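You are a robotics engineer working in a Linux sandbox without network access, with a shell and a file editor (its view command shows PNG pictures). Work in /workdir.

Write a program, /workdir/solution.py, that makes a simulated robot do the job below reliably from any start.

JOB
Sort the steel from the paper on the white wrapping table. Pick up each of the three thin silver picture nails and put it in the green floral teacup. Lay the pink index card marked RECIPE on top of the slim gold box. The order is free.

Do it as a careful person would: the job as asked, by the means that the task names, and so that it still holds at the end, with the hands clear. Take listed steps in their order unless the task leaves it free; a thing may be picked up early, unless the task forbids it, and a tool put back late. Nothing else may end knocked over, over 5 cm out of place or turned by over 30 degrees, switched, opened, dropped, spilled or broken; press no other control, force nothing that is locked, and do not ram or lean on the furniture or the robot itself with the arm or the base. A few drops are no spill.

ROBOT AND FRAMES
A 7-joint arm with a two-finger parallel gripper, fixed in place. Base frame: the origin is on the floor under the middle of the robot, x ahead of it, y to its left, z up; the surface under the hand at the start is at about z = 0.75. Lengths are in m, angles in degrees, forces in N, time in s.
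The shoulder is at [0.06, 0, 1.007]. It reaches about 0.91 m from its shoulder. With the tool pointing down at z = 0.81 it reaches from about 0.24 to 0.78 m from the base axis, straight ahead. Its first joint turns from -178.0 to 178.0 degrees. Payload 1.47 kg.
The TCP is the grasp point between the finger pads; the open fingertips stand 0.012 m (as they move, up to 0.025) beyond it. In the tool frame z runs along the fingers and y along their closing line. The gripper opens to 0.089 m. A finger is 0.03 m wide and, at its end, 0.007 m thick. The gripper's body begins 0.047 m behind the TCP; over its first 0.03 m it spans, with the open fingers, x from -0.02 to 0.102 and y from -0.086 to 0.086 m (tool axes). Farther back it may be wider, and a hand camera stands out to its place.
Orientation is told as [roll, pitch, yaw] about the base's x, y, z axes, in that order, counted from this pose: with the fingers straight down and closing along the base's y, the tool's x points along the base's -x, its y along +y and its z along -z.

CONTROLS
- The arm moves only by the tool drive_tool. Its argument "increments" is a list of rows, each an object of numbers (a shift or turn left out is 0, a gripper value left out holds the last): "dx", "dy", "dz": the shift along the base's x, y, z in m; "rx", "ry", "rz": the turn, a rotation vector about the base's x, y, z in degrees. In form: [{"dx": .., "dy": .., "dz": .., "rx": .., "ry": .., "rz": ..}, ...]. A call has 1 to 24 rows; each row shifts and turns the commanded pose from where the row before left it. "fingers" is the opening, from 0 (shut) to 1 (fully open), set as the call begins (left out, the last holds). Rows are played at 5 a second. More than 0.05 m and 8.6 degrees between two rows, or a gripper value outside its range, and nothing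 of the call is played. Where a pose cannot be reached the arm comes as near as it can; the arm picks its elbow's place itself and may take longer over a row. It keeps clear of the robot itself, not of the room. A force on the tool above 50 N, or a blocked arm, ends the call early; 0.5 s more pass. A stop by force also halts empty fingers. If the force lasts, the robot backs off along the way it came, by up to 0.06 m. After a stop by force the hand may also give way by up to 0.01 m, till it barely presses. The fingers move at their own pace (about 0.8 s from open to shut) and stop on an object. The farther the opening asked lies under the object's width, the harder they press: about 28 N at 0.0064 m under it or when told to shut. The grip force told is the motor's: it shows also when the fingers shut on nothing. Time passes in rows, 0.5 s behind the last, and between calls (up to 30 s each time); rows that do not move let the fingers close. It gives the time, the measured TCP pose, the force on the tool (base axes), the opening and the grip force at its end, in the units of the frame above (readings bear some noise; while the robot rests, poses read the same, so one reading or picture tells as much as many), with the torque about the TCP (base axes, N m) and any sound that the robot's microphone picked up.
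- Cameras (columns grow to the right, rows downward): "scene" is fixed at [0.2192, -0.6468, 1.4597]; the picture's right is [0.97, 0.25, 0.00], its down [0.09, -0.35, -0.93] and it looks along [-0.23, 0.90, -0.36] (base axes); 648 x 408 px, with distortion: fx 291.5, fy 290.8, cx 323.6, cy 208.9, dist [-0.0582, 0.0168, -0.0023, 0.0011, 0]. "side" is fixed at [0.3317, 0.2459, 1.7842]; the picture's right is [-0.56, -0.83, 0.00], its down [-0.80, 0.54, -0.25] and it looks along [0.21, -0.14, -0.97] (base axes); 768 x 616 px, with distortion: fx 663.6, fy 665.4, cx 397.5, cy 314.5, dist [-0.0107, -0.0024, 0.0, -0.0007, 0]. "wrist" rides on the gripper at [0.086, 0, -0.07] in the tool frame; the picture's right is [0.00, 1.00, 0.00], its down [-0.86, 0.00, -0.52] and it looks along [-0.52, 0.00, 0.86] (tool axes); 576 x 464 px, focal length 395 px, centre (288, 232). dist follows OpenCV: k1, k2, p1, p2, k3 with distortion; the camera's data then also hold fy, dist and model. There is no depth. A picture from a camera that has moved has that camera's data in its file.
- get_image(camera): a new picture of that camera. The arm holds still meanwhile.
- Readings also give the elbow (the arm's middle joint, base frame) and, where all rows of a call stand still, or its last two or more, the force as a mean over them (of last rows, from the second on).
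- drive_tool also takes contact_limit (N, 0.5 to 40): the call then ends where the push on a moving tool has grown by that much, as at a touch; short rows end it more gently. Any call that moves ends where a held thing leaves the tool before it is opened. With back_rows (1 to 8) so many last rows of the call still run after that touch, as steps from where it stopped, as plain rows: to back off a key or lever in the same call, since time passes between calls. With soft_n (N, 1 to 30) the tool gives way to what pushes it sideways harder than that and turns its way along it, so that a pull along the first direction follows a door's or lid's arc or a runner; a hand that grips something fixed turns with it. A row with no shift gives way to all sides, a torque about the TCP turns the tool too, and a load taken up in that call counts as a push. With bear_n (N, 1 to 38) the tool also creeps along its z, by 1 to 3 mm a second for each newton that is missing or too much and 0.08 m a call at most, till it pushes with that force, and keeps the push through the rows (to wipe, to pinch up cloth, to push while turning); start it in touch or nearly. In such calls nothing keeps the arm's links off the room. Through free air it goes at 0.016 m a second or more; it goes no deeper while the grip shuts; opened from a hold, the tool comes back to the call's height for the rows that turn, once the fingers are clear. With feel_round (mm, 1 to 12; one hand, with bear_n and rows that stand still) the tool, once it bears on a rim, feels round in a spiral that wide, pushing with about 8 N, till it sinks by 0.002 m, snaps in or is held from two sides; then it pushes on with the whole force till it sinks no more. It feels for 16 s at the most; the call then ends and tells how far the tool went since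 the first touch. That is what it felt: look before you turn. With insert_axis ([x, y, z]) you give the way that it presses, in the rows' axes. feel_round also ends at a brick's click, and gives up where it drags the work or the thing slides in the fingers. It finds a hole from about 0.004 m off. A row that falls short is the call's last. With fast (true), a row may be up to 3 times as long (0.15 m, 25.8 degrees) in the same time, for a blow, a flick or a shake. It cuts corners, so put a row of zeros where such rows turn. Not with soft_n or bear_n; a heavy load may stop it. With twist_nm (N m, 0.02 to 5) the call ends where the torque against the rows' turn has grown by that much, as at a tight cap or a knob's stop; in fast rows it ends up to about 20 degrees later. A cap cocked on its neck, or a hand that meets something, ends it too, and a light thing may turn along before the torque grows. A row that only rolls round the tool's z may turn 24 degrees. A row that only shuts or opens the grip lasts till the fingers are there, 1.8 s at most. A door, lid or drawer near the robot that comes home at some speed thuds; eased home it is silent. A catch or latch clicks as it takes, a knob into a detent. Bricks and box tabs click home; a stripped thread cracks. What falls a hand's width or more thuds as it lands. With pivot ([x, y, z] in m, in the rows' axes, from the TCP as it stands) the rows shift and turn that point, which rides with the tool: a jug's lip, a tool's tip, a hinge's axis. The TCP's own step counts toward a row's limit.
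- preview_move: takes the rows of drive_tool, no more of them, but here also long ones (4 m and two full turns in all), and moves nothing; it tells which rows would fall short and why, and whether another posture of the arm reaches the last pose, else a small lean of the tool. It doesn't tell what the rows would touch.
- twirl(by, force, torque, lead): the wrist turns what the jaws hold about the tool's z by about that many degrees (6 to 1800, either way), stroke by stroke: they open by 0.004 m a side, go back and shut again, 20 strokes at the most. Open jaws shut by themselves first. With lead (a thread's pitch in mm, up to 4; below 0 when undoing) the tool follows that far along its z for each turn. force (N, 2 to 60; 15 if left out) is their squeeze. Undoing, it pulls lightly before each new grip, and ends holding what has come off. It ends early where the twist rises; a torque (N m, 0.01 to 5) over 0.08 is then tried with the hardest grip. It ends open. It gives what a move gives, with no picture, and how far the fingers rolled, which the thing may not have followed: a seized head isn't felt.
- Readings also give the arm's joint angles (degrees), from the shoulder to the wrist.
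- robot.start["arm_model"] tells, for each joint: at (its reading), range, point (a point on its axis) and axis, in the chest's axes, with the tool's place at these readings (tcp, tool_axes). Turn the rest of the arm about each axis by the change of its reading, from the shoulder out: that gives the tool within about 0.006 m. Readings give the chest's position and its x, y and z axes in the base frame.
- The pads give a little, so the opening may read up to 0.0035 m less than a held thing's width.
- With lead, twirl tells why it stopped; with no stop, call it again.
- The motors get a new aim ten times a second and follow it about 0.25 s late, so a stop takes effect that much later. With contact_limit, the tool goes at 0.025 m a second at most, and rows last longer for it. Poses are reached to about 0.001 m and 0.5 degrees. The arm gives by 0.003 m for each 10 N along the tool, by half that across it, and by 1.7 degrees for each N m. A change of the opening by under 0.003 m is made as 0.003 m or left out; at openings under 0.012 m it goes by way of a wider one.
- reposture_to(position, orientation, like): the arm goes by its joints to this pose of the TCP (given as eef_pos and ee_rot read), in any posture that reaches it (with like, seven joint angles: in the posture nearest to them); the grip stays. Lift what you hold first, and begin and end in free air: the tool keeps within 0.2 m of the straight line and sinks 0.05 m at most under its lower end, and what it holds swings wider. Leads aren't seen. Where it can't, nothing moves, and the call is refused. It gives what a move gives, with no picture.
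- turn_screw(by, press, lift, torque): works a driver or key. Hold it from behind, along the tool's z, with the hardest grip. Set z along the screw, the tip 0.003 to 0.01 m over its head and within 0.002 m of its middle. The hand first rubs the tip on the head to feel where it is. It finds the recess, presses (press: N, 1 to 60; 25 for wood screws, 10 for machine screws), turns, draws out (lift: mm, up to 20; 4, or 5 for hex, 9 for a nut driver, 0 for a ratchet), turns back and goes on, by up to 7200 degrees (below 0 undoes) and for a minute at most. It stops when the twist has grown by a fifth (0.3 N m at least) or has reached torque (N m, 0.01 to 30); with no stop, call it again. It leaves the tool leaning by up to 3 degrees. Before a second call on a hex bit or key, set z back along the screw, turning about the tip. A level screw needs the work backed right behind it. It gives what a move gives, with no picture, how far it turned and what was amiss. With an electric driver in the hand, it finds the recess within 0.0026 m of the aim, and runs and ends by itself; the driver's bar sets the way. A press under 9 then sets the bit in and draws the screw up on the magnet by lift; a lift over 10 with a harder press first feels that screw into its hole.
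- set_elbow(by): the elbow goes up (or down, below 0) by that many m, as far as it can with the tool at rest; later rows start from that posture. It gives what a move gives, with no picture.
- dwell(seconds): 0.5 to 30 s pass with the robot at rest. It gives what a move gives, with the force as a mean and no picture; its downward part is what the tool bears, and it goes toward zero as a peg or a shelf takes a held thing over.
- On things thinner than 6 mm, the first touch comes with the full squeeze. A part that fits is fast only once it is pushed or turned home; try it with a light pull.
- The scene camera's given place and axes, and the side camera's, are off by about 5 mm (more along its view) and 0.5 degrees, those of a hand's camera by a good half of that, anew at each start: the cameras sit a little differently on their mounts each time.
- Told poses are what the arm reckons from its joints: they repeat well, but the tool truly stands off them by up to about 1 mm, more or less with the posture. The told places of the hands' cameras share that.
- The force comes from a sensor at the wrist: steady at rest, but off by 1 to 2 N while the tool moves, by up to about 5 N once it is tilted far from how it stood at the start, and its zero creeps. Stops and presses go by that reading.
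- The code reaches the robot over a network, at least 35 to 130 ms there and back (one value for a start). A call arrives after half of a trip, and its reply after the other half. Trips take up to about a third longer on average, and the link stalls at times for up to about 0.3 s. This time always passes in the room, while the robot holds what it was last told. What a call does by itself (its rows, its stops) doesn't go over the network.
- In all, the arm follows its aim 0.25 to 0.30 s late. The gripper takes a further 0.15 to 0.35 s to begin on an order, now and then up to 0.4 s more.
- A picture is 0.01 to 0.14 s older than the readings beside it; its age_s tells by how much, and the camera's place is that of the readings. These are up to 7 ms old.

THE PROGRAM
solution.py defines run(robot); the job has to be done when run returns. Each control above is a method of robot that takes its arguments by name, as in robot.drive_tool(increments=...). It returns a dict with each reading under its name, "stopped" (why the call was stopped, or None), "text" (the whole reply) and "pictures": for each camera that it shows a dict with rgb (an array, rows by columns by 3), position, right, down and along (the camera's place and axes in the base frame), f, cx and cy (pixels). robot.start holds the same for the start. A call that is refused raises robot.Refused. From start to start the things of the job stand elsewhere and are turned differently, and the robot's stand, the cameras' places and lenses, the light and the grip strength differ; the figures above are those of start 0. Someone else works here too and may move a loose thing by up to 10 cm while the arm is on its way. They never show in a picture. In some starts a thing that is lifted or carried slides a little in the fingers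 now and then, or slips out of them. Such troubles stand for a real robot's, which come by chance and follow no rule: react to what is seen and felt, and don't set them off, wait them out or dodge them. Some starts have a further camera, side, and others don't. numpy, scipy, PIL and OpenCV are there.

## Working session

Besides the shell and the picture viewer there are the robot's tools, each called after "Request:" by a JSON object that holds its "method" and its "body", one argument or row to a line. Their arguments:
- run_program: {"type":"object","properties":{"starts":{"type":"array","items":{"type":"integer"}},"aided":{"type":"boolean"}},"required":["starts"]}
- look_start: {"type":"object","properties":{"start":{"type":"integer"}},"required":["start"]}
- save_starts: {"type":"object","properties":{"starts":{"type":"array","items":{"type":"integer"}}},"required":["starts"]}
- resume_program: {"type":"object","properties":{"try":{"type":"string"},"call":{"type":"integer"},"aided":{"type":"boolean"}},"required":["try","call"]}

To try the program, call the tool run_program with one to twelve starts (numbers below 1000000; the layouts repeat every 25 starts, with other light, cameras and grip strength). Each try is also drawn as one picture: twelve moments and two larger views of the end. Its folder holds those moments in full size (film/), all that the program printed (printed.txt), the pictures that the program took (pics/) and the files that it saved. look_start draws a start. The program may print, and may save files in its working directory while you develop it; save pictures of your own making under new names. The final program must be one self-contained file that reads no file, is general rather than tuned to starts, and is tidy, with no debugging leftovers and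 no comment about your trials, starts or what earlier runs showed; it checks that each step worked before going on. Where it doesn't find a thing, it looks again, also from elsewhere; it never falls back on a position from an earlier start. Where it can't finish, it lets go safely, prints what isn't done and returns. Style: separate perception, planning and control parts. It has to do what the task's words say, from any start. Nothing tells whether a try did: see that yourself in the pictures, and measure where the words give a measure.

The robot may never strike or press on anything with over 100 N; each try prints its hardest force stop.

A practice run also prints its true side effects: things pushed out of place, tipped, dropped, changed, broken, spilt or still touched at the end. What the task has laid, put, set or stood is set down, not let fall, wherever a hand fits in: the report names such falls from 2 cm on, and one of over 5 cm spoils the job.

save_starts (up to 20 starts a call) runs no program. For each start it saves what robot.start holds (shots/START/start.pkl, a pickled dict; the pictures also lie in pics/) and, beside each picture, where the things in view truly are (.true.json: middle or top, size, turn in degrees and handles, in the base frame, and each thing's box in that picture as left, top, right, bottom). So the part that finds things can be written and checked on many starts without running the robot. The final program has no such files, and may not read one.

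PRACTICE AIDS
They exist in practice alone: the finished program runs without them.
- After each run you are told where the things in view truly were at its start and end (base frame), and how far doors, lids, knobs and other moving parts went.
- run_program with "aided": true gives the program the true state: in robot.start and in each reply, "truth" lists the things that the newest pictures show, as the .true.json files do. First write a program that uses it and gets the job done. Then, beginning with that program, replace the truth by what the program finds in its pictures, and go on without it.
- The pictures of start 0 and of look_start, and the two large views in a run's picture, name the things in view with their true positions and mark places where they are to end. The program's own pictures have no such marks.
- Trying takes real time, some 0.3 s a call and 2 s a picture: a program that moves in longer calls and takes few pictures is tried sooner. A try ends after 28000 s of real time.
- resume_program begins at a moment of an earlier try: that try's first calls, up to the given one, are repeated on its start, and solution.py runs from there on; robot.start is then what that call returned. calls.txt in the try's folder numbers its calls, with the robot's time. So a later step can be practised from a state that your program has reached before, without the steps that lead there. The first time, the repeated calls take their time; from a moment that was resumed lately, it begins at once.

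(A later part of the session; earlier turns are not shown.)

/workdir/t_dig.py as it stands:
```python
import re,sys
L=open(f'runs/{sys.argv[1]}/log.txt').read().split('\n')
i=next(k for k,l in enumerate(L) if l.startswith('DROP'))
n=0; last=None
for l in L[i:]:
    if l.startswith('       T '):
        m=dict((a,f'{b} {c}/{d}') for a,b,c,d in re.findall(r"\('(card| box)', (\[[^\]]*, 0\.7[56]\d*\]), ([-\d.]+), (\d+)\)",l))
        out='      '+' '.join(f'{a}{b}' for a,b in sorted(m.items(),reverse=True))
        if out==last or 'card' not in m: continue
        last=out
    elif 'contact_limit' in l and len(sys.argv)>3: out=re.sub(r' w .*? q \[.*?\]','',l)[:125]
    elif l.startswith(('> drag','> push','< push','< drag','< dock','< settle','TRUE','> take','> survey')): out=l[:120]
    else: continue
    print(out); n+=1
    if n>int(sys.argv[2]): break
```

```bash
cd /workdir && cp final_v3.py solution.py; python3 t_dig.py 036_start463 90 v | cut -c1-150; grep -n "hand was stopped" -B3 runs/036_start463/log.txt | cut -c1-400 | head -20
```

```text
TRUE dropped 0.074 [(' card', [0.777, 0.126, 0.764], 136.0, 12), ('d box', [0.795, 0.043, 0.758], -54.0, 0)]
      card[0.777, 0.126, 0.764] 136.0/12  box[0.795, 0.043, 0.758] -54.0/0
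> survey []
> push_off []
157    t260 9 {'contact_limit': 1.5} [0.7976, 0.087, 0.7948] [0.0, 30.0, 137.0] F [0.4, 0.1, -0.4] stopped in row 7: the forc
160    t263 4 {'contact_limit': 1.5} [0.8304, 0.0566, 0.7951] [-0.0, 30.0, 136.0] F [0.0, -0.2, -0.2]  
161    t267 7 {'contact_limit': 4} [0.7691, 0.1125, 0.7944] [-0.0, 30.0, 137.0] F [0.2, -0.3, -0.2]  
> survey []
      card[0.778, 0.131, 0.763] 138.0/20  box[0.792, 0.045, 0.758] -54.0/0
> push_off []
186    t308 9 {'contact_limit': 1.5} [0.7972, 0.0914, 0.7938] [-0.0, 30.0, 138.0] F [-0.1, -0.1, 0.6] stopped in row 7: the f
189    t312 3 {'contact_limit': 1.5} [0.8287, 0.0621, 0.794] [-0.0, 30.0, 138.0] F [0.0, 0.0, 0.1]  
190    t316 7 {'contact_limit': 4} [0.7694, 0.1148, 0.7942] [-0.0, 30.0, 138.0] F [0.0, 0.0, -0.2]  
> survey []
      card[0.775, 0.139, 0.761] 136.0/18  box[0.782, 0.053, 0.758] -52.0/0
> push_off []
217    t361 9 {'contact_limit': 1.5} [0.7964, 0.0905, 0.7938] [0.0, 30.0, 136.0] F [0.0, 0.1, 0.1] stopped in row 7: the forc
220    t365 4 {'contact_limit': 1.5} [0.8224, 0.0655, 0.7936] [0.0, 30.0, 136.0] F [0.1, -0.1, 0.3]  
221    t368 6 {'contact_limit': 4} [0.7736, 0.1132, 0.7945] [0.0, 30.0, 136.0] F [0.0, -0.2, -0.1]  
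> survey []
      card[0.774, 0.143, 0.761] 134.0/18  box[0.779, 0.058, 0.758] -52.0/0
> push_off []
245    t410 9 {'contact_limit': 1.5} [0.7985, 0.0936, 0.7936] [0.0, 30.0, 135.0] F [-0.1, -0.1, 0.1] stopped in row 7: the fo
248    t413 3 {'contact_limit': 1.5} [0.8206, 0.0709, 0.7941] [0.0, 30.0, 135.0] F [-0.2, -0.2, -0.1]  
249    t417 5 {'contact_limit': 4} [0.7761, 0.1154, 0.7955] [-0.0, 30.0, 135.0] F [-0.2, -0.2, -0.2]  
> survey []
> drag []
274    t460 10 {'contact_limit': 3.0} [0.7642, 0.1872, 0.7877] [0.0, 15.0, -169.0] F [0.4, -0.1, 0.6] stopped in row 10: the 
275    t465 22 {'contact_limit': 12} [0.6978, 0.2245, 0.7866] [0.0, 15.0, -169.0] F [0.3, -0.2, -0.2]  
      card[0.774, 0.144, 0.761] 134.0/18  box[0.779, 0.058, 0.758] -52.0/0
> drag []
283    t476 10 {'contact_limit': 3.0} [0.7655, 0.1873, 0.7872] [0.0, 15.0, -169.0] F [0.1, -0.3, 0.4] stopped in row 9: the f
284    t482 22 {'contact_limit': 12} [0.7002, 0.2255, 0.7851] [-0.0, 15.0, -169.0] F [0.3, -0.4, -0.2]  
      card[0.773, 0.145, 0.761] 135.0/17  box[0.779, 0.058, 0.758] -52.0/0
> drag []
292    t493 10 {'contact_limit': 3.0} [0.7617, 0.187, 0.7877] [0.0, 15.0, -169.0] F [0.1, -0.1, 0.4] stopped in row 9: the fo
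293    t499 22 {'contact_limit': 12} [0.6976, 0.2255, 0.7841] [0.0, 15.0, -169.0] F [0.2, -0.5, -0.4]  
      card[0.774, 0.146, 0.761] 136.0/17  box[0.78, 0.058, 0.758] -52.0/0
> drag []
< drag RAISED Setback('the card does not follow the fingers')
< dock_card RAISED Setback('the card does not follow the fingers')
> push_off []
304    t512 10 {'contact_limit': 1.5} [0.7602, 0.0981, 0.7939] [0.0, 30.0, -134.0] F [0.5, -0.1, -0.3] stopped in row 7: the 
307    t517 3 {'contact_limit': 1.5} [0.8286, 0.1674, 0.7936] [0.0, 30.0, -133.0] F [0.4, 0.0, -0.4]  
308    t522 9 {'contact_limit': 4} [0.7718, 0.109, 0.7961] [-0.0, 30.0, -134.0] F [0.2, 0.5, 2.3] stopped in row 8: the force
> survey []
< dock_card RAISED Setback('the hand was stopped')
      card[0.77, 0.141, 0.76] 135.0/17  box[0.777, 0.054, 0.758] -49.0/0
> push_off []
320    t541 9 {'contact_limit': 1.5} [0.763, 0.0899, 0.794] [-0.0, 30.0, -135.0] F [0.3, 0.2, 0.3] stopped in row 7: the forc
323    t546 3 {'contact_limit': 1.5} [0.829, 0.1581, 0.7941] [-0.0, 30.0, -136.0] F [0.4, -0.3, -0.6]  
324    t550 9 {'contact_limit': 4} [0.7657, 0.0927, 0.7966] [0.0, 30.0, -135.0] F [-0.2, -0.4, 1.7] stopped in row 9: the for
> survey []
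      card[0.762, 0.132, 0.761] 133.0/17  box[0.773, 0.047, 0.758] -45.0/0
> push_off []
347    t590 3 {'contact_limit': 3.0} [0.8088, 0.0577, 0.8163] [-0.0, 15.0, 134.0] F [0.1, -0.1, -0.2]  
349    t593 9 {'contact_limit': 1.5} [0.7896, 0.077, 0.7923] [0.0, 15.0, 134.0] F [-0.3, -0.3, 0.9] stopped in row 6: the for
352    t596 4 {'contact_limit': 1.5} [0.8089, 0.0574, 0.7927] [0.0, 15.0, 133.0] F [0.1, -0.3, -0.2]  
353    t600 8 {'contact_limit': 4} [0.7485, 0.1211, 0.7931] [0.0, 15.0, 133.0] F [0.0, -0.3, -0.3]  
> survey []
      card[0.761, 0.133, 0.761] 133.0/16  box[0.771, 0.049, 0.758] -45.0/0
> push_off []
378    t644 9 {'contact_limit': 1.5} [0.7548, 0.0774, 0.7939] [0.0, 30.0, -137.0] F [0.3, -0.3, 0.0] stopped in row 7: the fo
381    t649 4 {'contact_limit': 1.5} [0.8233, 0.1428, 0.7934] [0.0, 30.0, -137.0] F [0.5, -0.2, -0.3]  
382    t653 9 {'contact_limit': 4} [0.7604, 0.0836, 0.7962] [-0.0, 30.0, -137.0] F [0.2, -0.5, 2.4] stopped in row 8: the for
> survey []
      card[0.757, 0.126, 0.762] 129.0/15  box[0.768, 0.046, 0.758] -43.0/0
> push_off []
408    t697 3 {'contact_limit': 3.0} [0.7987, 0.0472, 0.8154] [0.0, 15.0, 130.0] F [0.2, -0.5, 0.1]  
410    t700 9 {'contact_limit': 1.5} [0.7715, 0.0802, 0.7924] [0.0, 15.0, 130.0] F [0.7, -0.4, 0.9] stopped in row 7: the for
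413    t704 3 {'contact_limit': 1.5} [0.7989, 0.0475, 0.7938] [0.0, 15.0, 130.0] F [0.1, -0.5, -0.1]  
414    t708 8 {'contact_limit': 4} [0.7419, 0.1148, 0.7928] [0.0, 15.0, 130.0] F [0.5, -0.4, -0.1]  
> survey []
      card[0.758, 0.127, 0.761] 131.0/15  box[0.767, 0.048, 0.758] -43.0/0
> drag []
< drag RAISED Setback('the card does not follow the fingers')
< dock_card RAISED Setback('the card does not follow the fingers')
> push_off []
442    t752 12 {'contact_limit': 3.0} [0.7399, 0.0833, 0.8173] [-0.0, 30.0, -139.0] F [0.7, -0.3, -0.1]  
443    t754 9 {'contact_limit': 1.5} [0.739, 0.0835, 0.7939] [-0.0, 30.0, -139.0] F [0.4, 0.3, 0.9] stopped in row 7: the for
446    t758 4 {'contact_limit': 1.5} [0.8113, 0.1464, 0.7939] [0.0, 30.0, -138.0] F [0.5, -0.3, 0.0]  
447    t763 9 {'contact_limit': 4} [0.7553, 0.095, 0.7962] [0.0, 30.0, -138.0] F [0.7, -0.9, 2.3] stopped in row 7: the force
> survey []
      card[0.754, 0.124, 0.761] 135.0/15  box[0.762, 0.044, 0.758] -42.0/0
> push_off []
472    t804 8 {'contact_limit': 1.5} [0.7685, 0.0823, 0.7923] [0.0, 14.0, 135.0] F [0.6, -0.7, 0.9] stopped in row 6: the for
475    t808 3 {'contact_limit': 1.5} [0.802, 0.0503, 0.7929] [-0.0, 15.0, 135.0] F [0.5, -0.3, 0.1]  
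476    t813 8 {'contact_limit': 4} [0.7388, 0.1126, 0.7925] [0.0, 15.0, 135.0] F [0.5, -0.5, 0.2]  
> survey []
      card[0.754, 0.125, 0.76] 135.0/15  box[0.76, 0.046, 0.758] -41.0/0
> push_off []
420-312    t529 5  [0.3575, 0.096, 1.0062] [-1.0, 31.0, -162.0] F [0.3, -0.2, -0.5] w 0.0887 q [-1, -63, 17, 165, 26, 48, -20]  
421-313    pic
422-314    t531 5  [0.3628, -0.0733, 1.0052] [0.0, 31.0, 166.0] F [0.2, -0.1, -0.8] w 0.0887 q [-17, -61, 3, 166, 5, 44, -4] stopped in row 5: the arm was blocked (arm near the robot's body); the commanded pose is now the measured one 
423:< survey RAISED Setback('the hand was stopped')
424:< free_card RAISED Setback('the hand was stopped')
425:< dock_card RAISED Setback('the hand was stopped')
```

View /workdir/runs/036_start463/film.png

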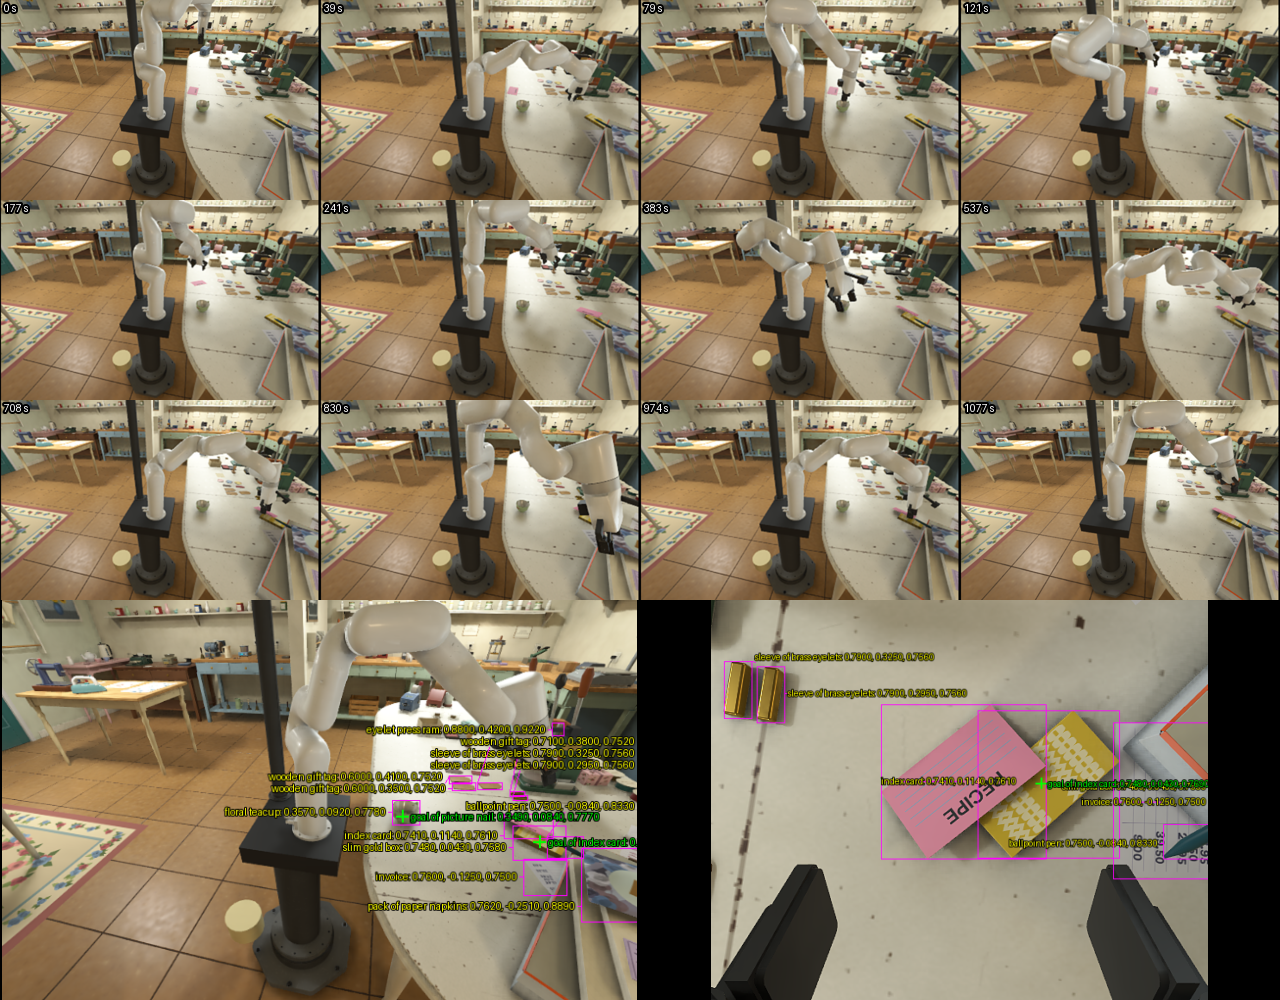

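```bash
cd /workdir && cat devtags.py && cat sol.py devtail.py devtags.py > solution.py
```

```text
# ---- dev harness: put the card on the tags once, then recover as usual ----
_wrap(Job, "push_off"); _wrap(Job, "free_card")
def _flat_truth(job, tag):
    r = job.arm.robot.r
    seen = {}
    for cam in ("scene", "side"):
        try: T = r.get_image(camera=cam).get("truth") or []
        except r.Refused: continue
        for t in T:
            if "centre" in t and any(w in t["name"] for w in ("tag", "fob", "badge", "sleeve", "index")):
                seen[(t["name"], tuple(t["centre"]))] = (t["name"][-5:], t["centre"], t.get("yaw"), t.get("tilt"))
    _log("FLAT", tag, sorted(seen.values()))
def run(robot):
    job = Job(_Spy(robot)); job.attempt(job.arm.face_outward); job.attempt(job.survey)
    job.sort_nails()
    rng = np.random.default_rng(int(abs(job.card.xy[0]) * 1e6) % 100000)
    job.look_for_card(); job.dock_card(); grasp = job.take_card()
    corner = job.box.xy + [-0.195, 0.307]
    while True:
        spot = corner + rng.uniform([-0.08, -0.06], [0.07, 0.09]); bearing = rng.uniform(-50, -10)
        if room_for_card(spot, bearing, job.table) < 0 and ROOM.read(job.table.to_cup, spot) > 0.11: break
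    job.arm.travel(level_pose(grasp.middle, [*spot, TABLE_Z + 0.075], bearing, 15), job.table)
    _flat_truth(job, "before")
    job.arm.release(1.0); job.arm.move(shifted(raised(job.arm.pose, 0.0), -0.07 * unit(bearing)), 0.01); job.arm.rise()
    _flat_truth(job, "dropped"); _log("DROP", _r(spot), bearing)
    free = Job.free_card
    def logged(self):
        free(self); _flat_truth(job, "freed")
    Job.free_card = logged
    job.lay_card(); job.recover(); job.report(); _flat_truth(job, "end"); _pk.dump(tuple(job.calibration), open("cal.pkl", "wb"))
```

Request:
{"method": "run_program", "body": {
  "starts": [479,481,486,490,493,497],
  "aided": true
}}

```text
start 479: the program ran to its end; ended at 416 s after 271 calls; force stops 0; side effects: badge blank was pushed out of place; blank tag was pushed out of place; key fob was pushed out of place; picture: runs/037_start479/film.png
truly, at the start (base frame, m): picture nail middle [0.479, 0.102, 0.752], turned 112.0 degrees; floral teacup middle [0.411, -0.032, 0.778], turned -152.0 degrees; picture nail middle [0.443, 0.362, 0.752], turned 132.0 degrees; picture nail middle [0.568, 0.116, 0.752], turned 123.0 degrees; index card middle [0.298, 0.261, 0.751], turned -175.0 degrees; slim gold box middle [0.795, -0.007, 0.758], turned -54.0 degrees
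truly, at the end (base frame, m): picture nail middle [0.42, -0.022, 0.765], turned 177.0 degrees; floral teacup middle [0.411, -0.032, 0.778], turned -152.0 degrees; picture nail middle [0.422, -0.027, 0.76], turned -20.0 degrees; picture nail middle [0.42, -0.033, 0.783], turned 86.0 degrees; index card middle [0.794, 0.007, 0.767], turned 127.0 degrees; slim gold box middle [0.795, -0.007, 0.758], turned -54.0 degrees; ballpoint pen middle [0.75, -0.135, 0.833], turned -52.0 degrees; invoice middle [0.76, -0.175, 0.75], its own corners [[0.815, -0.067, 0.75], [0.677, -0.086, 0.75], [0.705, -0.284, 0.75], [0.843, -0.265, 0.75]], 100% lying open; pack of paper napkins middle [0.762, -0.301, 0.889], turned -115.0 degrees; sleeve of brass eyelets middle [0.79, 0.245, 0.756], turned 180.0 degrees; ballpoint pen middle [1.01, -0.07, 0.756], turned -20.0 degrees; sleeve of brass eyelets middle [0.79, 0.275, 0.756], turned 180.0 degrees; large gift box lid middle [0.795, -0.365, 0.812], turned -126.0 degrees; small gift box lid middle [0.77, -0.388, 0.872], turned -112.0 degrees; medium gift box lid middle [0.762, -0.385, 0.849], turned -114.0 degrees; wooden gift tag middle [0.6, 0.3, 0.752], turned -90.0 degrees
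truly, parts that move: eyelet press ram slides from 0 (shut) to 42 (open) mm: -0 at the start, -0 to -0 on the way, -0 at the end; eyelet press lever turns from 0 (shut) to 62 (open) degrees: -0 at the start, -0 to -0 on the way, -0 at the end
Setback: a nail is not to be found again
Setback: a nail is not to be found again
Done: the nails are in the cup and the card lies on the gold box.

start 481: the program ran to its end; ended at 391 s after 242 calls; force stops 0; side effects: none; picture: runs/037_start481/film.png
truly, at the start (base frame, m): picture nail middle [0.496, 0.247, 0.752], turned -155.0 degrees; floral teacup middle [0.39, 0.085, 0.778], turned 161.0 degrees; picture nail middle [0.416, 0.386, 0.752], turned -125.0 degrees; picture nail middle [0.581, 0.067, 0.752], turned -160.0 degrees; index card middle [0.297, 0.352, 0.751], turned -147.0 degrees; slim gold box middle [0.795, -0.007, 0.758], turned -54.0 degrees; wooden gift tag middle [0.6, 0.3, 0.752], turned -90.0 degrees; wooden gift tag middle [0.6, 0.36, 0.752], turned -84.0 degrees
truly, at the end (base frame, m): picture nail middle [0.4, 0.079, 0.765], turned -165.0 degrees; floral teacup middle [0.39, 0.085, 0.778], turned 161.0 degrees; picture nail middle [0.4, 0.081, 0.761], turned -151.0 degrees; picture nail middle [0.403, 0.073, 0.782], turned 101.0 degrees; index card middle [0.792, 0.009, 0.767], turned -55.0 degrees; slim gold box middle [0.795, -0.007, 0.758], turned -54.0 degrees; ballpoint pen middle [0.75, -0.135, 0.833], turned -52.0 degrees; invoice middle [0.76, -0.175, 0.75], its own corners [[0.815, -0.067, 0.75], [0.677, -0.086, 0.75], [0.705, -0.284, 0.75], [0.843, -0.265, 0.75]], 100% lying open; pack of paper napkins middle [0.762, -0.301, 0.889],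 turned -115.0 degrees; sleeve of brass eyelets middle [0.79, 0.245, 0.756], turned 180.0 degrees; ballpoint pen middle [1.01, -0.07, 0.756], turned -20.0 degrees; sleeve of brass eyelets middle [0.79, 0.275, 0.756], turned 180.0 degrees; large gift box lid middle [0.795, -0.365, 0.812], turned -126.0 degrees; small gift box lid middle [0.77, -0.388, 0.872], turned -112.0 degrees; medium gift box lid middle [0.762, -0.385, 0.849], turned -114.0 degrees; small gift box middle [0.77, -0.388, 0.866], turned -112.0 degrees
truly, parts that move: eyelet press ram slides from 0 (shut) to 42 (open) mm: -0 at the start, -0 to -0 on the way, -0 at the end; eyelet press lever turns from 0 (shut) to 62 (open) degrees: -0 at the start, -0 to -0 on the way, -0 at the end
Done: the nails are in the cup and the card lies on the gold box.

start 486: the program ran to its end; ended at 409 s after 265 calls; force stops 0; side effects: none; picture: runs/037_start486/film.png
truly, at the start (base frame, m): picture nail middle [0.694, 0.279, 0.752], turned -134.0 degrees; floral teacup middle [0.291, 0.111, 0.778], turned 50.0 degrees; picture nail middle [0.487, 0.426, 0.752], turned 129.0 degrees; picture nail middle [0.378, 0.153, 0.752], turned -92.0 degrees; index card middle [0.261, 0.449, 0.751], turned 52.0 degrees; slim gold box middle [0.745, 0.093, 0.758], turned -54.0 degrees; ballpoint pen middle [0.701, -0.034, 0.833], turned -52.0 degrees; wooden gift tag middle [0.55, 0.4, 0.752], turned -90.0 degrees
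truly, at the end (base frame, m): picture nail middle [0.286, 0.102, 0.765], turned -162.0 degrees; floral teacup middle [0.291, 0.111, 0.778], turned 50.0 degrees; picture nail middle [0.281, 0.104, 0.769], turned 146.0 degrees; picture nail middle [0.283, 0.095, 0.783], turned 85.0 degrees; index card middle [0.741, 0.11, 0.767], turned -55.0 degrees; slim gold box middle [0.745, 0.093, 0.758], turned -54.0 degrees; ballpoint pen middle [0.701, -0.034, 0.833], turned -52.0 degrees; invoice middle [0.71, -0.075, 0.75], its own corners [[0.765, 0.033, 0.75], [0.627, 0.014, 0.75], [0.655, -0.184, 0.75], [0.793, -0.165, 0.75]], 100% lying open; pack of paper napkins middle [0.712, -0.201, 0.889], turned -115.0 degrees; sleeve of brass eyelets middle [0.74, 0.345, 0.756], turned 180.0 degrees; ballpoint pen middle [0.96, 0.03, 0.756], turned -20.0 degrees; sleeve of brass eyelets middle [0.74, 0.375, 0.756], turned 180.0 degrees; large gift box lid middle [0.745, -0.265, 0.812], turned -126.0 degrees; small gift box lid middle [0.72, -0.288, 0.872], turned -112.0 degrees; medium gift box lid middle [0.712, -0.285, 0.849], turned -114.0 degrees; medium gift box middle [0.712, -0.285, 0.841], turned -114.0 degrees
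truly, parts that move: eyelet press ram slides from 0 (shut) to 42 (open) mm: -0 at the start, -0 to -0 on the way, -0 at the end; eyelet press lever turns from 0 (shut) to 62 (open) degrees: -0 at the start, -0 to -0 on the way, -0 at the end
Setback: the fingers did not land on the bare table
Setback: the fingers did not land on the bare table
Setback: a nail is not to be found again
Setback: a nail is not to be found again
Done: the nails are in the cup and the card lies on the gold box.

start 490: the program ran to its end; ended at 340 s after 211 calls; force stops 0; side effects: none; picture: runs/037_start490/film.png
truly, at the start (base frame, m): picture nail middle [0.483, 0.376, 0.752], turned 48.0 degrees; floral teacup middle [0.525, 0.259, 0.778], turned -119.0 degrees; picture nail middle [0.29, 0.407, 0.752], turned 12.0 degrees; picture nail middle [0.63, 0.131, 0.752], turned -45.0 degrees; index card middle [0.361, 0.269, 0.751], turned -68.0 degrees; slim gold box middle [0.795, 0.143, 0.758], turned -54.0 degrees; ballpoint pen middle [0.751, 0.015, 0.833], turned -52.0 degrees
truly, at the end (base frame, m): picture nail middle [0.534, 0.271, 0.764], turned 25.0 degrees; floral teacup middle [0.525, 0.259, 0.778], turned -119.0 degrees; picture nail middle [0.542, 0.273, 0.782], turned -142.0 degrees; index card middle [0.796, 0.158, 0.767], turned 125.0 degrees; slim gold box middle [0.795, 0.143, 0.758], turned -54.0 degrees; ballpoint pen middle [0.751, 0.015, 0.833], turned -52.0 degrees; invoice middle [0.76, -0.025, 0.75], its own corners [[0.815, 0.083, 0.75], [0.677, 0.064, 0.75], [0.705, -0.134, 0.75], [0.843, -0.115, 0.75]], 100% lying open; pack of paper napkins middle [0.762, -0.151, 0.889], turned -115.0 degrees; sleeve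 of brass eyelets middle [0.79, 0.395, 0.756], turned 180.0 degrees; ballpoint pen middle [1.01, 0.08, 0.756], turned -20.0 degrees; sleeve of brass eyelets middle [0.79, 0.425, 0.756], turned 180.0 degrees; large gift box lid middle [0.795, -0.215, 0.812], turned -126.0 degrees; small gift box lid middle [0.77, -0.238, 0.872], turned -112.0 degrees; medium gift box lid middle [0.762, -0.235, 0.849], turned -114.0 degrees; medium gift box middle [0.762, -0.235, 0.841], turned -114.0 degrees; large gift box middle [0.795, -0.215, 0.789], turned -126.0 degrees
truly, parts that move: eyelet press ram slides from 0 (shut) to 42 (open) mm: -0 at the start, -0 to -0 on the way, -0 at the end; eyelet press lever turns from 0 (shut) to 62 (open) degrees: -0 at the start, -0 to -0 on the way, -0 at the end
Done: the nails are in the cup and the card lies on the gold box.

start 493: the program ran to its end; ended at 665 s after 361 calls; force stops 0; side effects: none; picture: runs/037_start493/film.png
truly, at the start (base frame, m): picture nail middle [0.764, -0.115, 0.752], turned -110.0 degrees; floral teacup middle [0.505, -0.281, 0.778], turned 18.0 degrees; picture nail middle [0.637, -0.202, 0.752], turned 92.0 degrees; picture nail middle [0.661, -0.056, 0.752], turned 113.0 degrees; index card middle [0.288, -0.23, 0.751], turned -72.0 degrees; slim gold box middle [0.745, -0.307, 0.758], turned -54.0 degrees; wooden gift tag middle [0.55, 0.0, 0.752], turned -90.0 degrees; wooden gift tag middle [0.55, 0.06, 0.752], turned -84.0 degrees; leather key fob middle [0.54, 0.13, 0.752], turned -95.0 degrees; wooden gift tag middle [0.66, 0.03, 0.752], turned -78.0 degrees; badge blank middle [0.5, 0.22, 0.753], turned 180.0 degrees
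truly, at the end (base frame, m): floral teacup middle [0.505, -0.28, 0.778], turned 18.0 degrees; picture nail middle [0.498, -0.287, 0.786], turned 151.0 degrees; index card middle [0.742, -0.292, 0.767], turned -56.0 degrees; slim gold box middle [0.745, -0.307, 0.758], turned -54.0 degrees; ballpoint pen middle [0.7, -0.434, 0.833], turned -52.0 degrees; invoice middle [0.71, -0.475, 0.75], its own corners [[0.765, -0.367, 0.75], [0.627, -0.386, 0.75], [0.654, -0.584, 0.75], [0.793, -0.565, 0.75]], 100% lying open; sleeve of brass eyelets middle [0.74, -0.055, 0.756], turned 180.0 degrees; pack of paper napkins middle [0.712, -0.601, 0.889], turned -115.0 degrees; sleeve of brass eyelets middle [0.74, -0.025, 0.756], turned 180.0 degrees; ballpoint pen middle [0.96, -0.37, 0.756], turned -20.0 degrees; wooden gift tag middle [0.66, 0.03, 0.752], turned -78.0 degrees; wooden gift tag middle [0.55, 0.0, 0.752], turned -90.0 degrees; eyelet press ram middle [0.83, 0.07, 0.922], slid to -0.0 (shut 0.0, open 0.042); large gift box lid middle [0.745, -0.665, 0.812], turned -126.0 degrees; ledger page middle [1.045, -0.33, 0.75], its own corners [[0.872, -0.368, 0.75], [1.038, -0.507, 0.75], [1.217, -0.293, 0.75], [1.052, -0.154, 0.75]], 100% lying open; eyelet press lever middle [0.853, 0.07, 1.086], turned to -0.0 degrees (shut 0.0, open 62.0)
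truly, parts that move: eyelet press ram slides from 0 (shut) to 42 (open) mm: -0 at the start, -0 to -0 on the way, -0 at the end; eyelet press lever turns from 0 (shut) to 62 (open) degrees: -0 at the start, -0 to -0 on the way, -0 at the end; badge press lever turns from 0 (shut) to 62 (open) degrees: -0 at the start, -0 to -0 on the way, -0 at the end; badge press ram slides from 0 (shut) to 42 (open) mm: -0 at the start, -0 to -0 on the way, -0 at the end; seal embosser ram slides from 0 (shut) to 32 (open) mm: -0 at the start, -0 to -0 on the way, -0 at the end; seal embosser lever turns from 0 (shut) to 62 (open) degrees: -0 at the start, -0 to -0 on the way, -0 at the end
Setback: it slipped out of the fingers
Setback: it slipped out of the fingers
Done: the nails are in the cup and the card lies on the gold box.

start 497: the program ran to its end; ended at 339 s after 207 calls; force stops 0; side effects: none; picture: runs/037_start497/film.png
truly, at the start (base frame, m): picture nail middle [0.688, 0.172, 0.752], turned 118.0 degrees; floral teacup middle [0.37, 0.096, 0.778], turned -109.0 degrees; picture nail middle [0.686, 0.258, 0.752], turned 157.0 degrees; picture nail middle [0.529, 0.167, 0.752], turned -179.0 degrees; index card middle [0.409, 0.242, 0.751], turned 33.0 degrees; slim gold box middle [0.745, 0.043, 0.758], turned -54.0 degrees; wooden gift tag middle [0.55, 0.35, 0.752], turned -90.0 degrees; wooden gift tag middle [0.55, 0.41, 0.752], turned -84.0 degrees; leather key fob middle [0.54, 0.48, 0.752], turned -95.0 degrees
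truly, at the end (base frame, m): picture nail middle [0.375, 0.108, 0.766], turned -162.0 degrees; floral teacup middle [0.37, 0.096, 0.778], turned -109.0 degrees; picture nail middle [0.376, 0.099, 0.781], turned 107.0 degrees; index card middle [0.743, 0.06, 0.767], turned -54.0 degrees; slim gold box middle [0.745, 0.043, 0.758], turned -54.0 degrees; ballpoint pen middle [0.7, -0.084, 0.833], turned -52.0 degrees; invoice middle [0.71, -0.125, 0.75], its own corners [[0.765, -0.017, 0.75], [0.627, -0.036, 0.75], [0.655, -0.234, 0.75], [0.793, -0.215, 0.75]], 100% lying open; pack of paper napkins middle [0.712, -0.251, 0.889], turned -115.0 degrees; sleeve of brass eyelets middle [0.74, 0.295, 0.756], turned 180.0 degrees; ballpoint pen middle [0.96, -0.02, 0.756], turned -20.0 degrees; sleeve of brass eyelets middle [0.74, 0.325, 0.756], turned 180.0 degrees; large gift box lid middle [0.745, -0.315, 0.812], turned -126.0 degrees; small gift box lid middle [0.72, -0.338, 0.872], turned -112.0 degrees; medium gift box lid middle [0.712, -0.335, 0.849], turned -114.0 degrees; medium gift box middle [0.712, -0.335, 0.841], turned -114.0 degrees; wooden gift tag middle [0.66, 0.38, 0.752], turned -78.0 degrees
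truly, parts that move: eyelet press ram slides from 0 (shut) to 42 (open) mm: -0 at the start, -0 to -0 on the way, -0 at the end; eyelet press lever turns from 0 (shut) to 62 (open) degrees: -0 at the start, -0 to -0 on the way, -0 at the end
Done: the nails are in the cup and the card lies on the gold box.
```

```bash
cd /workdir && cp final_v3.py solution.py; python3 t_dig.py 037_start479 30 v | cut -c1-150; grep "^FLAT" runs/037_start479/log.txt | cut -c1-700; echo; grep -n "^[<>] \(move_nail\|pick_nail\|look_for_nail\|survey\|lower_into\)" runs/037_start486/log.txt | cut -c1-190 | head -70; echo; grep -n "RAISED" runs/037_start493/log.txt | cut -c1-160
```

```text
      card[0.625, 0.37, 0.755] 139.0/0  box[0.795, -0.007, 0.758] -54.0/0
> survey []
> push_off []
164    t243 9 {'contact_limit': 1.5} [0.6115, 0.3777, 0.7802] [0.0, 0.0, 138.0] F [-0.4, 0.6, 0.2] stopped in row 8: the forc
167    t247 3 {'contact_limit': 1.5} [0.688, 0.3113, 0.779] [0.0, 0.0, 138.0] F [-0.2, 0.5, 0.1]  
168    t254 13 {'contact_limit': 4} [0.5823, 0.4055, 0.7797] [-0.0, -0.0, 138.0] F [0.4, 0.5, 1.6]  
> survey []
      card[0.535, 0.458, 0.756] 131.0/2  box[0.795, -0.007, 0.758] -54.0/0
> push_off []
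194    t293 9 {'contact_limit': 1.5} [0.5214, 0.4998, 0.7798] [-0.0, -0.0, -50.0] F [-0.5, 0.5, 0.6] stopped in row 9: the fo
197    t298 4 {'contact_limit': 1.5} [0.6037, 0.4031, 0.7779] [0.0, -0.0, -50.0] F [-0.1, 0.7, -0.3]  
198    t305 13 {'contact_limit': 4} [0.5095, 0.5111, 0.778] [-0.0, -0.0, -50.0] F [-0.1, 0.2, -0.3]  
> survey []
      card[0.445, 0.533, 0.751] 154.0/0  box[0.795, -0.007, 0.758] -54.0/0
> drag []
225    t343 10 {'contact_limit': 3.0} [0.4389, 0.5363, 0.778] [-0.0, 0.0, -126.0] F [-0.4, -0.1, 0.9] stopped in row 10: the 
226    t348 22 {'contact_limit': 12} [0.3861, 0.4844, 0.7779] [0.0, -0.0, -126.0] F [0.4, -0.2, 4.5]  
      card[0.409, 0.498, 0.751] 154.0/0  box[0.795, -0.007, 0.758] -54.0/0
> push [[243.33, 0.038, -2.0, 0.054]]
232    t356 7 {'contact_limit': 3.0} [0.4355, 0.5499, 0.774] [0.0, -0.0, -117.0] F [0.2, -0.1, 0.9] stopped in row 7: the for
233    t360 7 {'contact_limit': 10} [0.4113, 0.4942, 0.7741] [0.0, 0.0, -123.0] F [0.2, 0.3, 0.0]  
      card[0.381, 0.451, 0.751] 147.0/0  box[0.795, -0.007, 0.758] -54.0/0
> push [[146.528, 0.064, 4.5, 0.126]]
240    t371 7 {'contact_limit': 3.0} [0.4535, 0.4043, 0.7739] [0.0, -0.0, 146.0] F [-0.4, -0.2, 1.3] stopped in row 7: the fo
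241    t378 13 {'contact_limit': 10} [0.3413, 0.4846, 0.7739] [0.0, 0.0, 179.0] F [0.3, 0.0, 0.1]  
      card[0.262, 0.476, 0.751] 179.0/0  box[0.795, -0.007, 0.758] -54.0/0
> take_card []
250    t392 10 {'contact_limit': 3.0} [0.1992, 0.4768, 0.7506] [90.0, -0.0, -92.0] F [0.2, 0.3, 0.2]  
257    t406 8 {'contact_limit': 2.0} [0.7647, 0.0445, 0.8264] [62.0, -0.0, -144.0] F [0.3, 0.1, 0.1]  
      card[0.794, 0.007, 0.767] 127.0/0  box[0.795, -0.007, 0.758] -54.0/0
FLAT before [(' card', [0.647, 0.349, 0.825], 140.0, 15), ('blank', [0.55, 0.52, 0.753], 180.0, 0), ('blank', [0.625, 0.51, 0.753], -150.0, 0), ('blank', [0.7, 0.5, 0.753], -120.0, 0), ('elets', [0.79, 0.245, 0.756], 180.0, 0), ('elets', [0.79, 0.275, 0.756], 180.0, 0), ('t tag', [0.6, 0.3, 0.752], -90.0, 0), ('t tag', [0.6, 0.36, 0.752], -84.0, 0), ('t tag', [0.71, 0.33, 0.752], -78.0, 0), ('y fob', [0.59, 0.43, 0.752], -95.0, 0), ('y fob', [0.7, 0.43, 0.752], -95.0, 0)]
FLAT dropped [(' card', [0.625, 0.37, 0.755], 139.0, 0), ('blank', [0.55, 0.52, 0.753], 180.0, 0), ('blank', [0.625, 0.51, 0.753], -150.0, 0), ('blank', [0.7, 0.5, 0.753], -120.0, 0), ('elets', [0.79, 0.275, 0.756], 180.0, 0), ('t tag', [0.6, 0.3, 0.752], -90.0, 0), ('t tag', [0.6, 0.36, 0.752], -84.0, 0), ('t tag', [0.71, 0.33, 0.752], -78.0, 0), ('y fob', [0.59, 0.43, 0.752], -95.0, 0), ('y fob', [0.7, 0.43, 0.752], -95.0, 0)]
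FLAT freed [(' card', [0.445, 0.533, 0.751], 154.0, 0), ('blank', [0.526, 0.57, 0.753], 175.0, 0), ('blank', [0.625, 0.51, 0.753], -150.0, 0), ('blank', [0.7, 0.5, 0.753], -120.0, 0), ('t tag', [0.541, 0.408, 0.752], -76.0, 0), ('t tag', [0.6, 0.3, 0.752], -90.0, 0), ('t tag', [0.71, 0.33, 0.752], -78.0, 0), ('y fob', [0.551, 0.468, 0.752], -96.0, 0), ('y fob', [0.7, 0.43, 0.752], -95.0, 0)]
FLAT end [(' card', [0.794, 0.007, 0.767], 127.0, 0), ('elets', [0.79, 0.245, 0.756], 180.0, 0), ('elets', [0.79, 0.275, 0.756], 180.0, 0), ('t tag', [0.6, 0.3, 0.752], -90.0, 0)]

2:> survey []
20:< survey {'cup': ([0.284, 0.102], 50.0, 0.078, 0.055), 'box': ([0.745, 0.092], -55.1, 0.125, 0.84), 'card': ([0.261, 0.448], 52.2, 0.127, 0.966), 'edge': ([0.181, 0.448], -0.0, 0.32, 196.
21:> look_for_nail [([0.489, 0.424], -48.3, 0.045, 0.076)]
25:< look_for_nail ([0.489, 0.424], -47.4, 0.046, 0.085)
26:> pick_nail [([0.489, 0.424], -47.4, 0.046, 0.085)]
29:< pick_nail RAISED Setback('the fingers did not land on the bare table')
32:> look_for_nail [([0.489, 0.424], -48.3, 0.045, 0.076)]
36:< look_for_nail ([0.489, 0.424], -48.4, 0.046, 0.093)
37:> pick_nail [([0.489, 0.424], -48.4, 0.046, 0.093)]
40:< pick_nail RAISED Setback('the fingers did not land on the bare table')
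43:> look_for_nail [([0.695, 0.279], 45.4, 0.051, 0.077)]
47:< look_for_nail ([0.695, 0.277], 45.5, 0.05, 0.086)
48:> pick_nail [([0.695, 0.277], 45.5, 0.05, 0.086)]
53:< pick_nail ([0.695, 0.277, 0.775, 45.468, 0.0, 0.0], 0.28, [0.0, 0.0, 0.023])
54:> lower_into_cup [([0.695, 0.277], 45.5, 0.05, 0.086)]
73:> look_for_nail [([0.38, 0.152], 87.3, 0.075, 0.07)]
77:< look_for_nail ([0.38, 0.151], 86.6, 0.077, 0.05)
78:> survey []
97:< survey {'cup': ([0.284, 0.102], 50.0, 0.078, 0.051), 'box': ([0.745, 0.093], -54.5, 0.125, 0.782), 'card': ([0.262, 0.448], 52.2, 0.127, 0.971), 'edge': ([0.183, 0.442], -0.0, 0.284, 14
98:> look_for_nail [([0.489, 0.423], -47.3, 0.046, 0.079)]
102:< look_for_nail ([0.49, 0.423], -47.5, 0.046, 0.088)
103:> pick_nail [([0.49, 0.423], -47.5, 0.046, 0.088)]
108:< pick_nail ([0.489, 0.424, 0.777, 132.498, 10.0, 0.0], 0.19, [-0.005, -0.0, 0.025])
109:> lower_into_cup [([0.49, 0.423], -47.5, 0.046, 0.088)]
128:> look_for_nail [([0.38, 0.163], 88.5, 0.055, 0.084)]
135:< look_for_nail ([0.379, 0.152], 87.6, 0.077, 0.069)
136:> pick_nail [([0.379, 0.152], 87.6, 0.077, 0.069)]
141:< pick_nail ([0.38, 0.171, 0.775, 87.567, 0.0, 0.0], 0.28, [-0.019, -0.0, 0.023])
142:> lower_into_cup [([0.379, 0.152], 87.6, 0.077, 0.069)]
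161:> survey []
180:< survey {'cup': ([0.285, 0.102], 50.0, 0.078, 0.056), 'box': ([0.746, 0.092], -53.6, 0.125, 0.883), 'card': ([0.262, 0.448], 52.2, 0.127, 0.967), 'edge': ([0.183, 0.447], -0.0, 0.36, 23
181:> look_for_nail [([0.798, -0.007], -39.0, 0.054, 0.027)]
194:< look_for_nail RAISED Setback('a nail is not to be found again')
196:> look_for_nail [([0.798, -0.007], -39.0, 0.054, 0.027)]
209:< look_for_nail RAISED Setback('a nail is not to be found again')
211:> survey []
229:< survey {'cup': ([0.284, 0.102], 50.0, 0.078, 0.054), 'box': ([0.745, 0.092], -55.0, 0.125, 0.846), 'card': ([0.261, 0.449], 52.1, 0.127, 0.964), 'edge': ([0.183, 0.448], -0.0, 0.32, 19
297:> survey []
318:< survey {'cup': ([0.284, 0.102], 50.0, 0.078, 0.052), 'box': ([0.745, 0.093], -54.6, 0.125, 0.781), 'card': ([0.442, 0.437], -22.8, 0.127, 0.951), 'edge': ([0.183, 0.443], -0.0, 0.286, 

331:< lower_onto_box RAISED Setback('it slipped out of the fingers')
379:< lower_onto_box RAISED Setback('it slipped out of the fingers')
```

```bash
cd /workdir && sed -n '21,42p;98,109p' runs/037_start486/log.txt | grep -v "^       T" | cut -c1-260; ls runs/037_start486/pics | head -40; grep -n "def nail_grasps" -A42 sol.py
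```

```text
> look_for_nail [([0.489, 0.424], -48.3, 0.045, 0.076)]
19    t30 4  [0.4487, 0.3847, 0.9151] [-0.0, 31.0, -135.0] F [0.6, 0.5, -0.9] w 0.0889 q [40, 4, 5, 135, -1, 10, 0]  
20    pic
< look_for_nail ([0.489, 0.424], -47.4, 0.046, 0.085)
> pick_nail [([0.489, 0.424], -47.4, 0.046, 0.085)]
22    t34 15 {'fingers': 0.28} [0.4894, 0.4238, 0.8058] [-0.0, 0.0, -48.0] F [0.0, 0.2, 0.6] w 0.0248 q [37, 36, 9, 94, -7, 50, -84]  
23    t36 8 {'contact_limit': 3.0} [0.4884, 0.424, 0.7796] [-0.0, -0.0, -48.0] F [0.0, -0.5, 0.6] w 0.0248 q [37, 39, 9, 94, -8, 47, -83] stopped in row 8: the force on the tool changed by as much as was asked; the commanded pose now lies on the ro 
< pick_nail RAISED Setback('the fingers did not land on the bare table')
> recover []
24    t38 4  [0.4887, 0.423, 0.8556] [-0.0, -0.0, -48.0] F [0.0, -0.4, 0.0] w 0.0248 q [36, 32, 10, 92, -7, 57, -84]  
> look_for_nail [([0.489, 0.424], -48.3, 0.045, 0.076)]
25    t41 13 {'fingers': 1.0} [0.4488, 0.3854, 0.9158] [0.0, 31.0, -135.0] F [0.0, 0.2, -0.7] w 0.0889 q [42, 4, 2, 135, -1, 10, 1]  
26    pic
< look_for_nail ([0.489, 0.424], -48.4, 0.046, 0.093)
> pick_nail [([0.489, 0.424], -48.4, 0.046, 0.093)]
28    t45 16 {'fingers': 0.28} [0.4897, 0.4243, 0.8052] [-0.0, -0.0, 132.0] F [-0.2, 0.2, 0.3] w 0.0245 q [52, 36, -9, 94, 7, 50, 89]  
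29    t47 7 {'contact_limit': 3.0} [0.4893, 0.4242, 0.7795] [-0.0, 0.0, 132.0] F [-0.7, -0.5, 1.7] w 0.0245 q [52, 39, -9, 94, 8, 47, 88] stopped in row 7: the force on the tool changed by as much as was asked; the commanded pose now lies on the ro 
< pick_nail RAISED Setback('the fingers did not land on the bare table')
> recover []
30    t49 4  [0.4893, 0.4242, 0.8554] [0.0, 0.0, 132.0] F [-0.1, 0.1, -0.3] w 0.0245 q [52, 32, -10, 91, 6, 57, 89]  
> look_for_nail [([0.489, 0.423], -47.3, 0.046, 0.079)]
69    t104 3  [0.4489, 0.3835, 0.9156] [0.0, 31.0, -135.0] F [0.2, 0.4, -0.9] w 0.0889 q [26, 4, 18, 135, -4, 10, 3]  
70    pic
< look_for_nail ([0.49, 0.423], -47.5, 0.046, 0.088)
> pick_nail [([0.49, 0.423], -47.5, 0.046, 0.088)]
72    t108 15 {'fingers': 0.19} [0.4896, 0.4243, 0.8074] [0.0, 10.0, -47.0] F [-0.4, 0.4, 0.2] w 0.0173 q [18, 40, 29, 94, -10, 50, -85]  
73    t111 7 {'contact_limit': 3.0} [0.4894, 0.4234, 0.7782] [-0.0, 10.0, -48.0] F [-0.3, 0.8, 1.1] w 0.0173 q [19, 43, 28, 94, -12, 48, -84] stopped in row 7: the force on the tool changed by as much as was asked; the commanded pose now lies on the ro 
74    t112 1 {'fingers': 0.0} [0.4893, 0.4233, 0.7781] [-0.0, 10.0, -48.0] F [-0.3, 0.3, 0.2] w 0.004 q [19, 43, 28, 94, -12, 48, -84]  
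75    t114 4  [0.4895, 0.4232, 0.808] [-0.0, 10.0, -48.0] F [-0.3, 0.1, 0.0] w 0.004 q [18, 40, 29, 94, -11, 51, -85]  
< pick_nail ([0.489, 0.424, 0.777, 132.498, 10.0, 0.0], 0.19, [-0.005, -0.0, 0.025])
> lower_into_cup [([0.49, 0.423], -47.5, 0.046, 0.088)]
000_scene.json
000_scene.png
000_side.json
000_side.png
000_wrist.json
000_wrist.png
004_wrist.json
004_wrist.png
006_wrist.json
006_wrist.png
008_wrist.json
008_wrist.png
011_wrist.json
011_wrist.png
015_wrist.json
015_wrist.png
017_wrist.json
017_wrist.png
019_wrist.json
019_wrist.png
022_wrist.json
022_wrist.png
025_wrist.json
025_wrist.png
032_wrist.json
032_wrist.png
041_wrist.json
041_wrist.png
050_wrist.json
050_wrist.png
053_wrist.json
053_wrist.png
055_wrist.json
055_wrist.png
060_wrist.json
060_wrist.png
062_wrist.json
062_wrist.png
065_wrist.json
065_wrist.png
832:def nail_grasps(nail, table):
833-    """Ways to pinch a nail without touching the cup, the best first.
834-
835-    A long nail is taken toward one end; a short one is kept near the middle of the fingers.
836-    """
837-    options = []
838-    for end, skew, lean, opening in itertools.product(
839-            (0, 180), (0, -15, 15, -30, 30), (0, 10, -10, 20, -20, 30), (0.28, 0.19)):
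840-        heading = nail.yaw + end + skew
841-        offset = -0.01 * np.sign(lean) if nail.length < LONG_NAIL else -0.019 if lean > 0 else 0.019
842-        spot = nail.xy + offset * unit(nail.yaw + end)
843-        pose = touching_pose(spot, heading, lean, opening)
844-        clear = table.cup_clearance(in_room(pose, hand_hull(opening))).min() > 0.002
845-        if clear and in_reach(pose) and in_reach(raised(pose, 0.03)):
846-            middle = (np.r_[spot - offset * unit(heading), NAIL_Z] - pose[:3]) @ tool_axes(pose)
847-            cost = (crowding(table, pose, opening) + (skew / 30) ** 2 + abs(skew) / 60 + abs(lean) / 35
848-                    + 0.5 * (wrist_turn(pose) / 150) ** 2 + (0.15 + abs(skew) / 30) * (opening < 0.25))
849-            options.append((cost, Move(pose, opening, middle)))
850-    return ranked(options)
851-
852-
853-def nail_releases(nail, grasp, cup, table):
854-    """Poses that hold a nail low in the cup, the best first. A long nail goes in aslant."""
855-    if nail.length < LONG_NAIL:
856-        lean, shift, height = np.clip(grasp.pose[4], -10, 10), 0.0, 0.021
857-    else:
858-        free_end = np.sign(grasp.middle[0])
859-        lean, shift, height = grasp.pose[4] - 45 * free_end, -0.006 * free_end, 0.041
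860-    options = []
861-    for turn in range(-150, 151, 30):
862-        heading = azimuth(cup.xy) + turn
863-        spot = cup.xy + shift * unit(heading)
864-        pose = pose_placing(grasp.middle, [*spot, TABLE_Z + height], heading, lean)
865-        if in_reach(pose) and in_reach(raised(pose, 0.06)):
866-            cramped = max(0.0, 0.3 - wrist_span(pose))
867-            cost = crowding(table, pose, 0.17, with_cup=False) + 0.4 * (turn / 150) ** 2 + 8 * cramped
868-            options.append((cost, Move(pose)))
869-    return ranked(options)
870-
871-
872-def arc(xy, bearing, curvature, length):
873-    """Where an arc ends, and its bearing there."""
874-    turn = curvature * length
```

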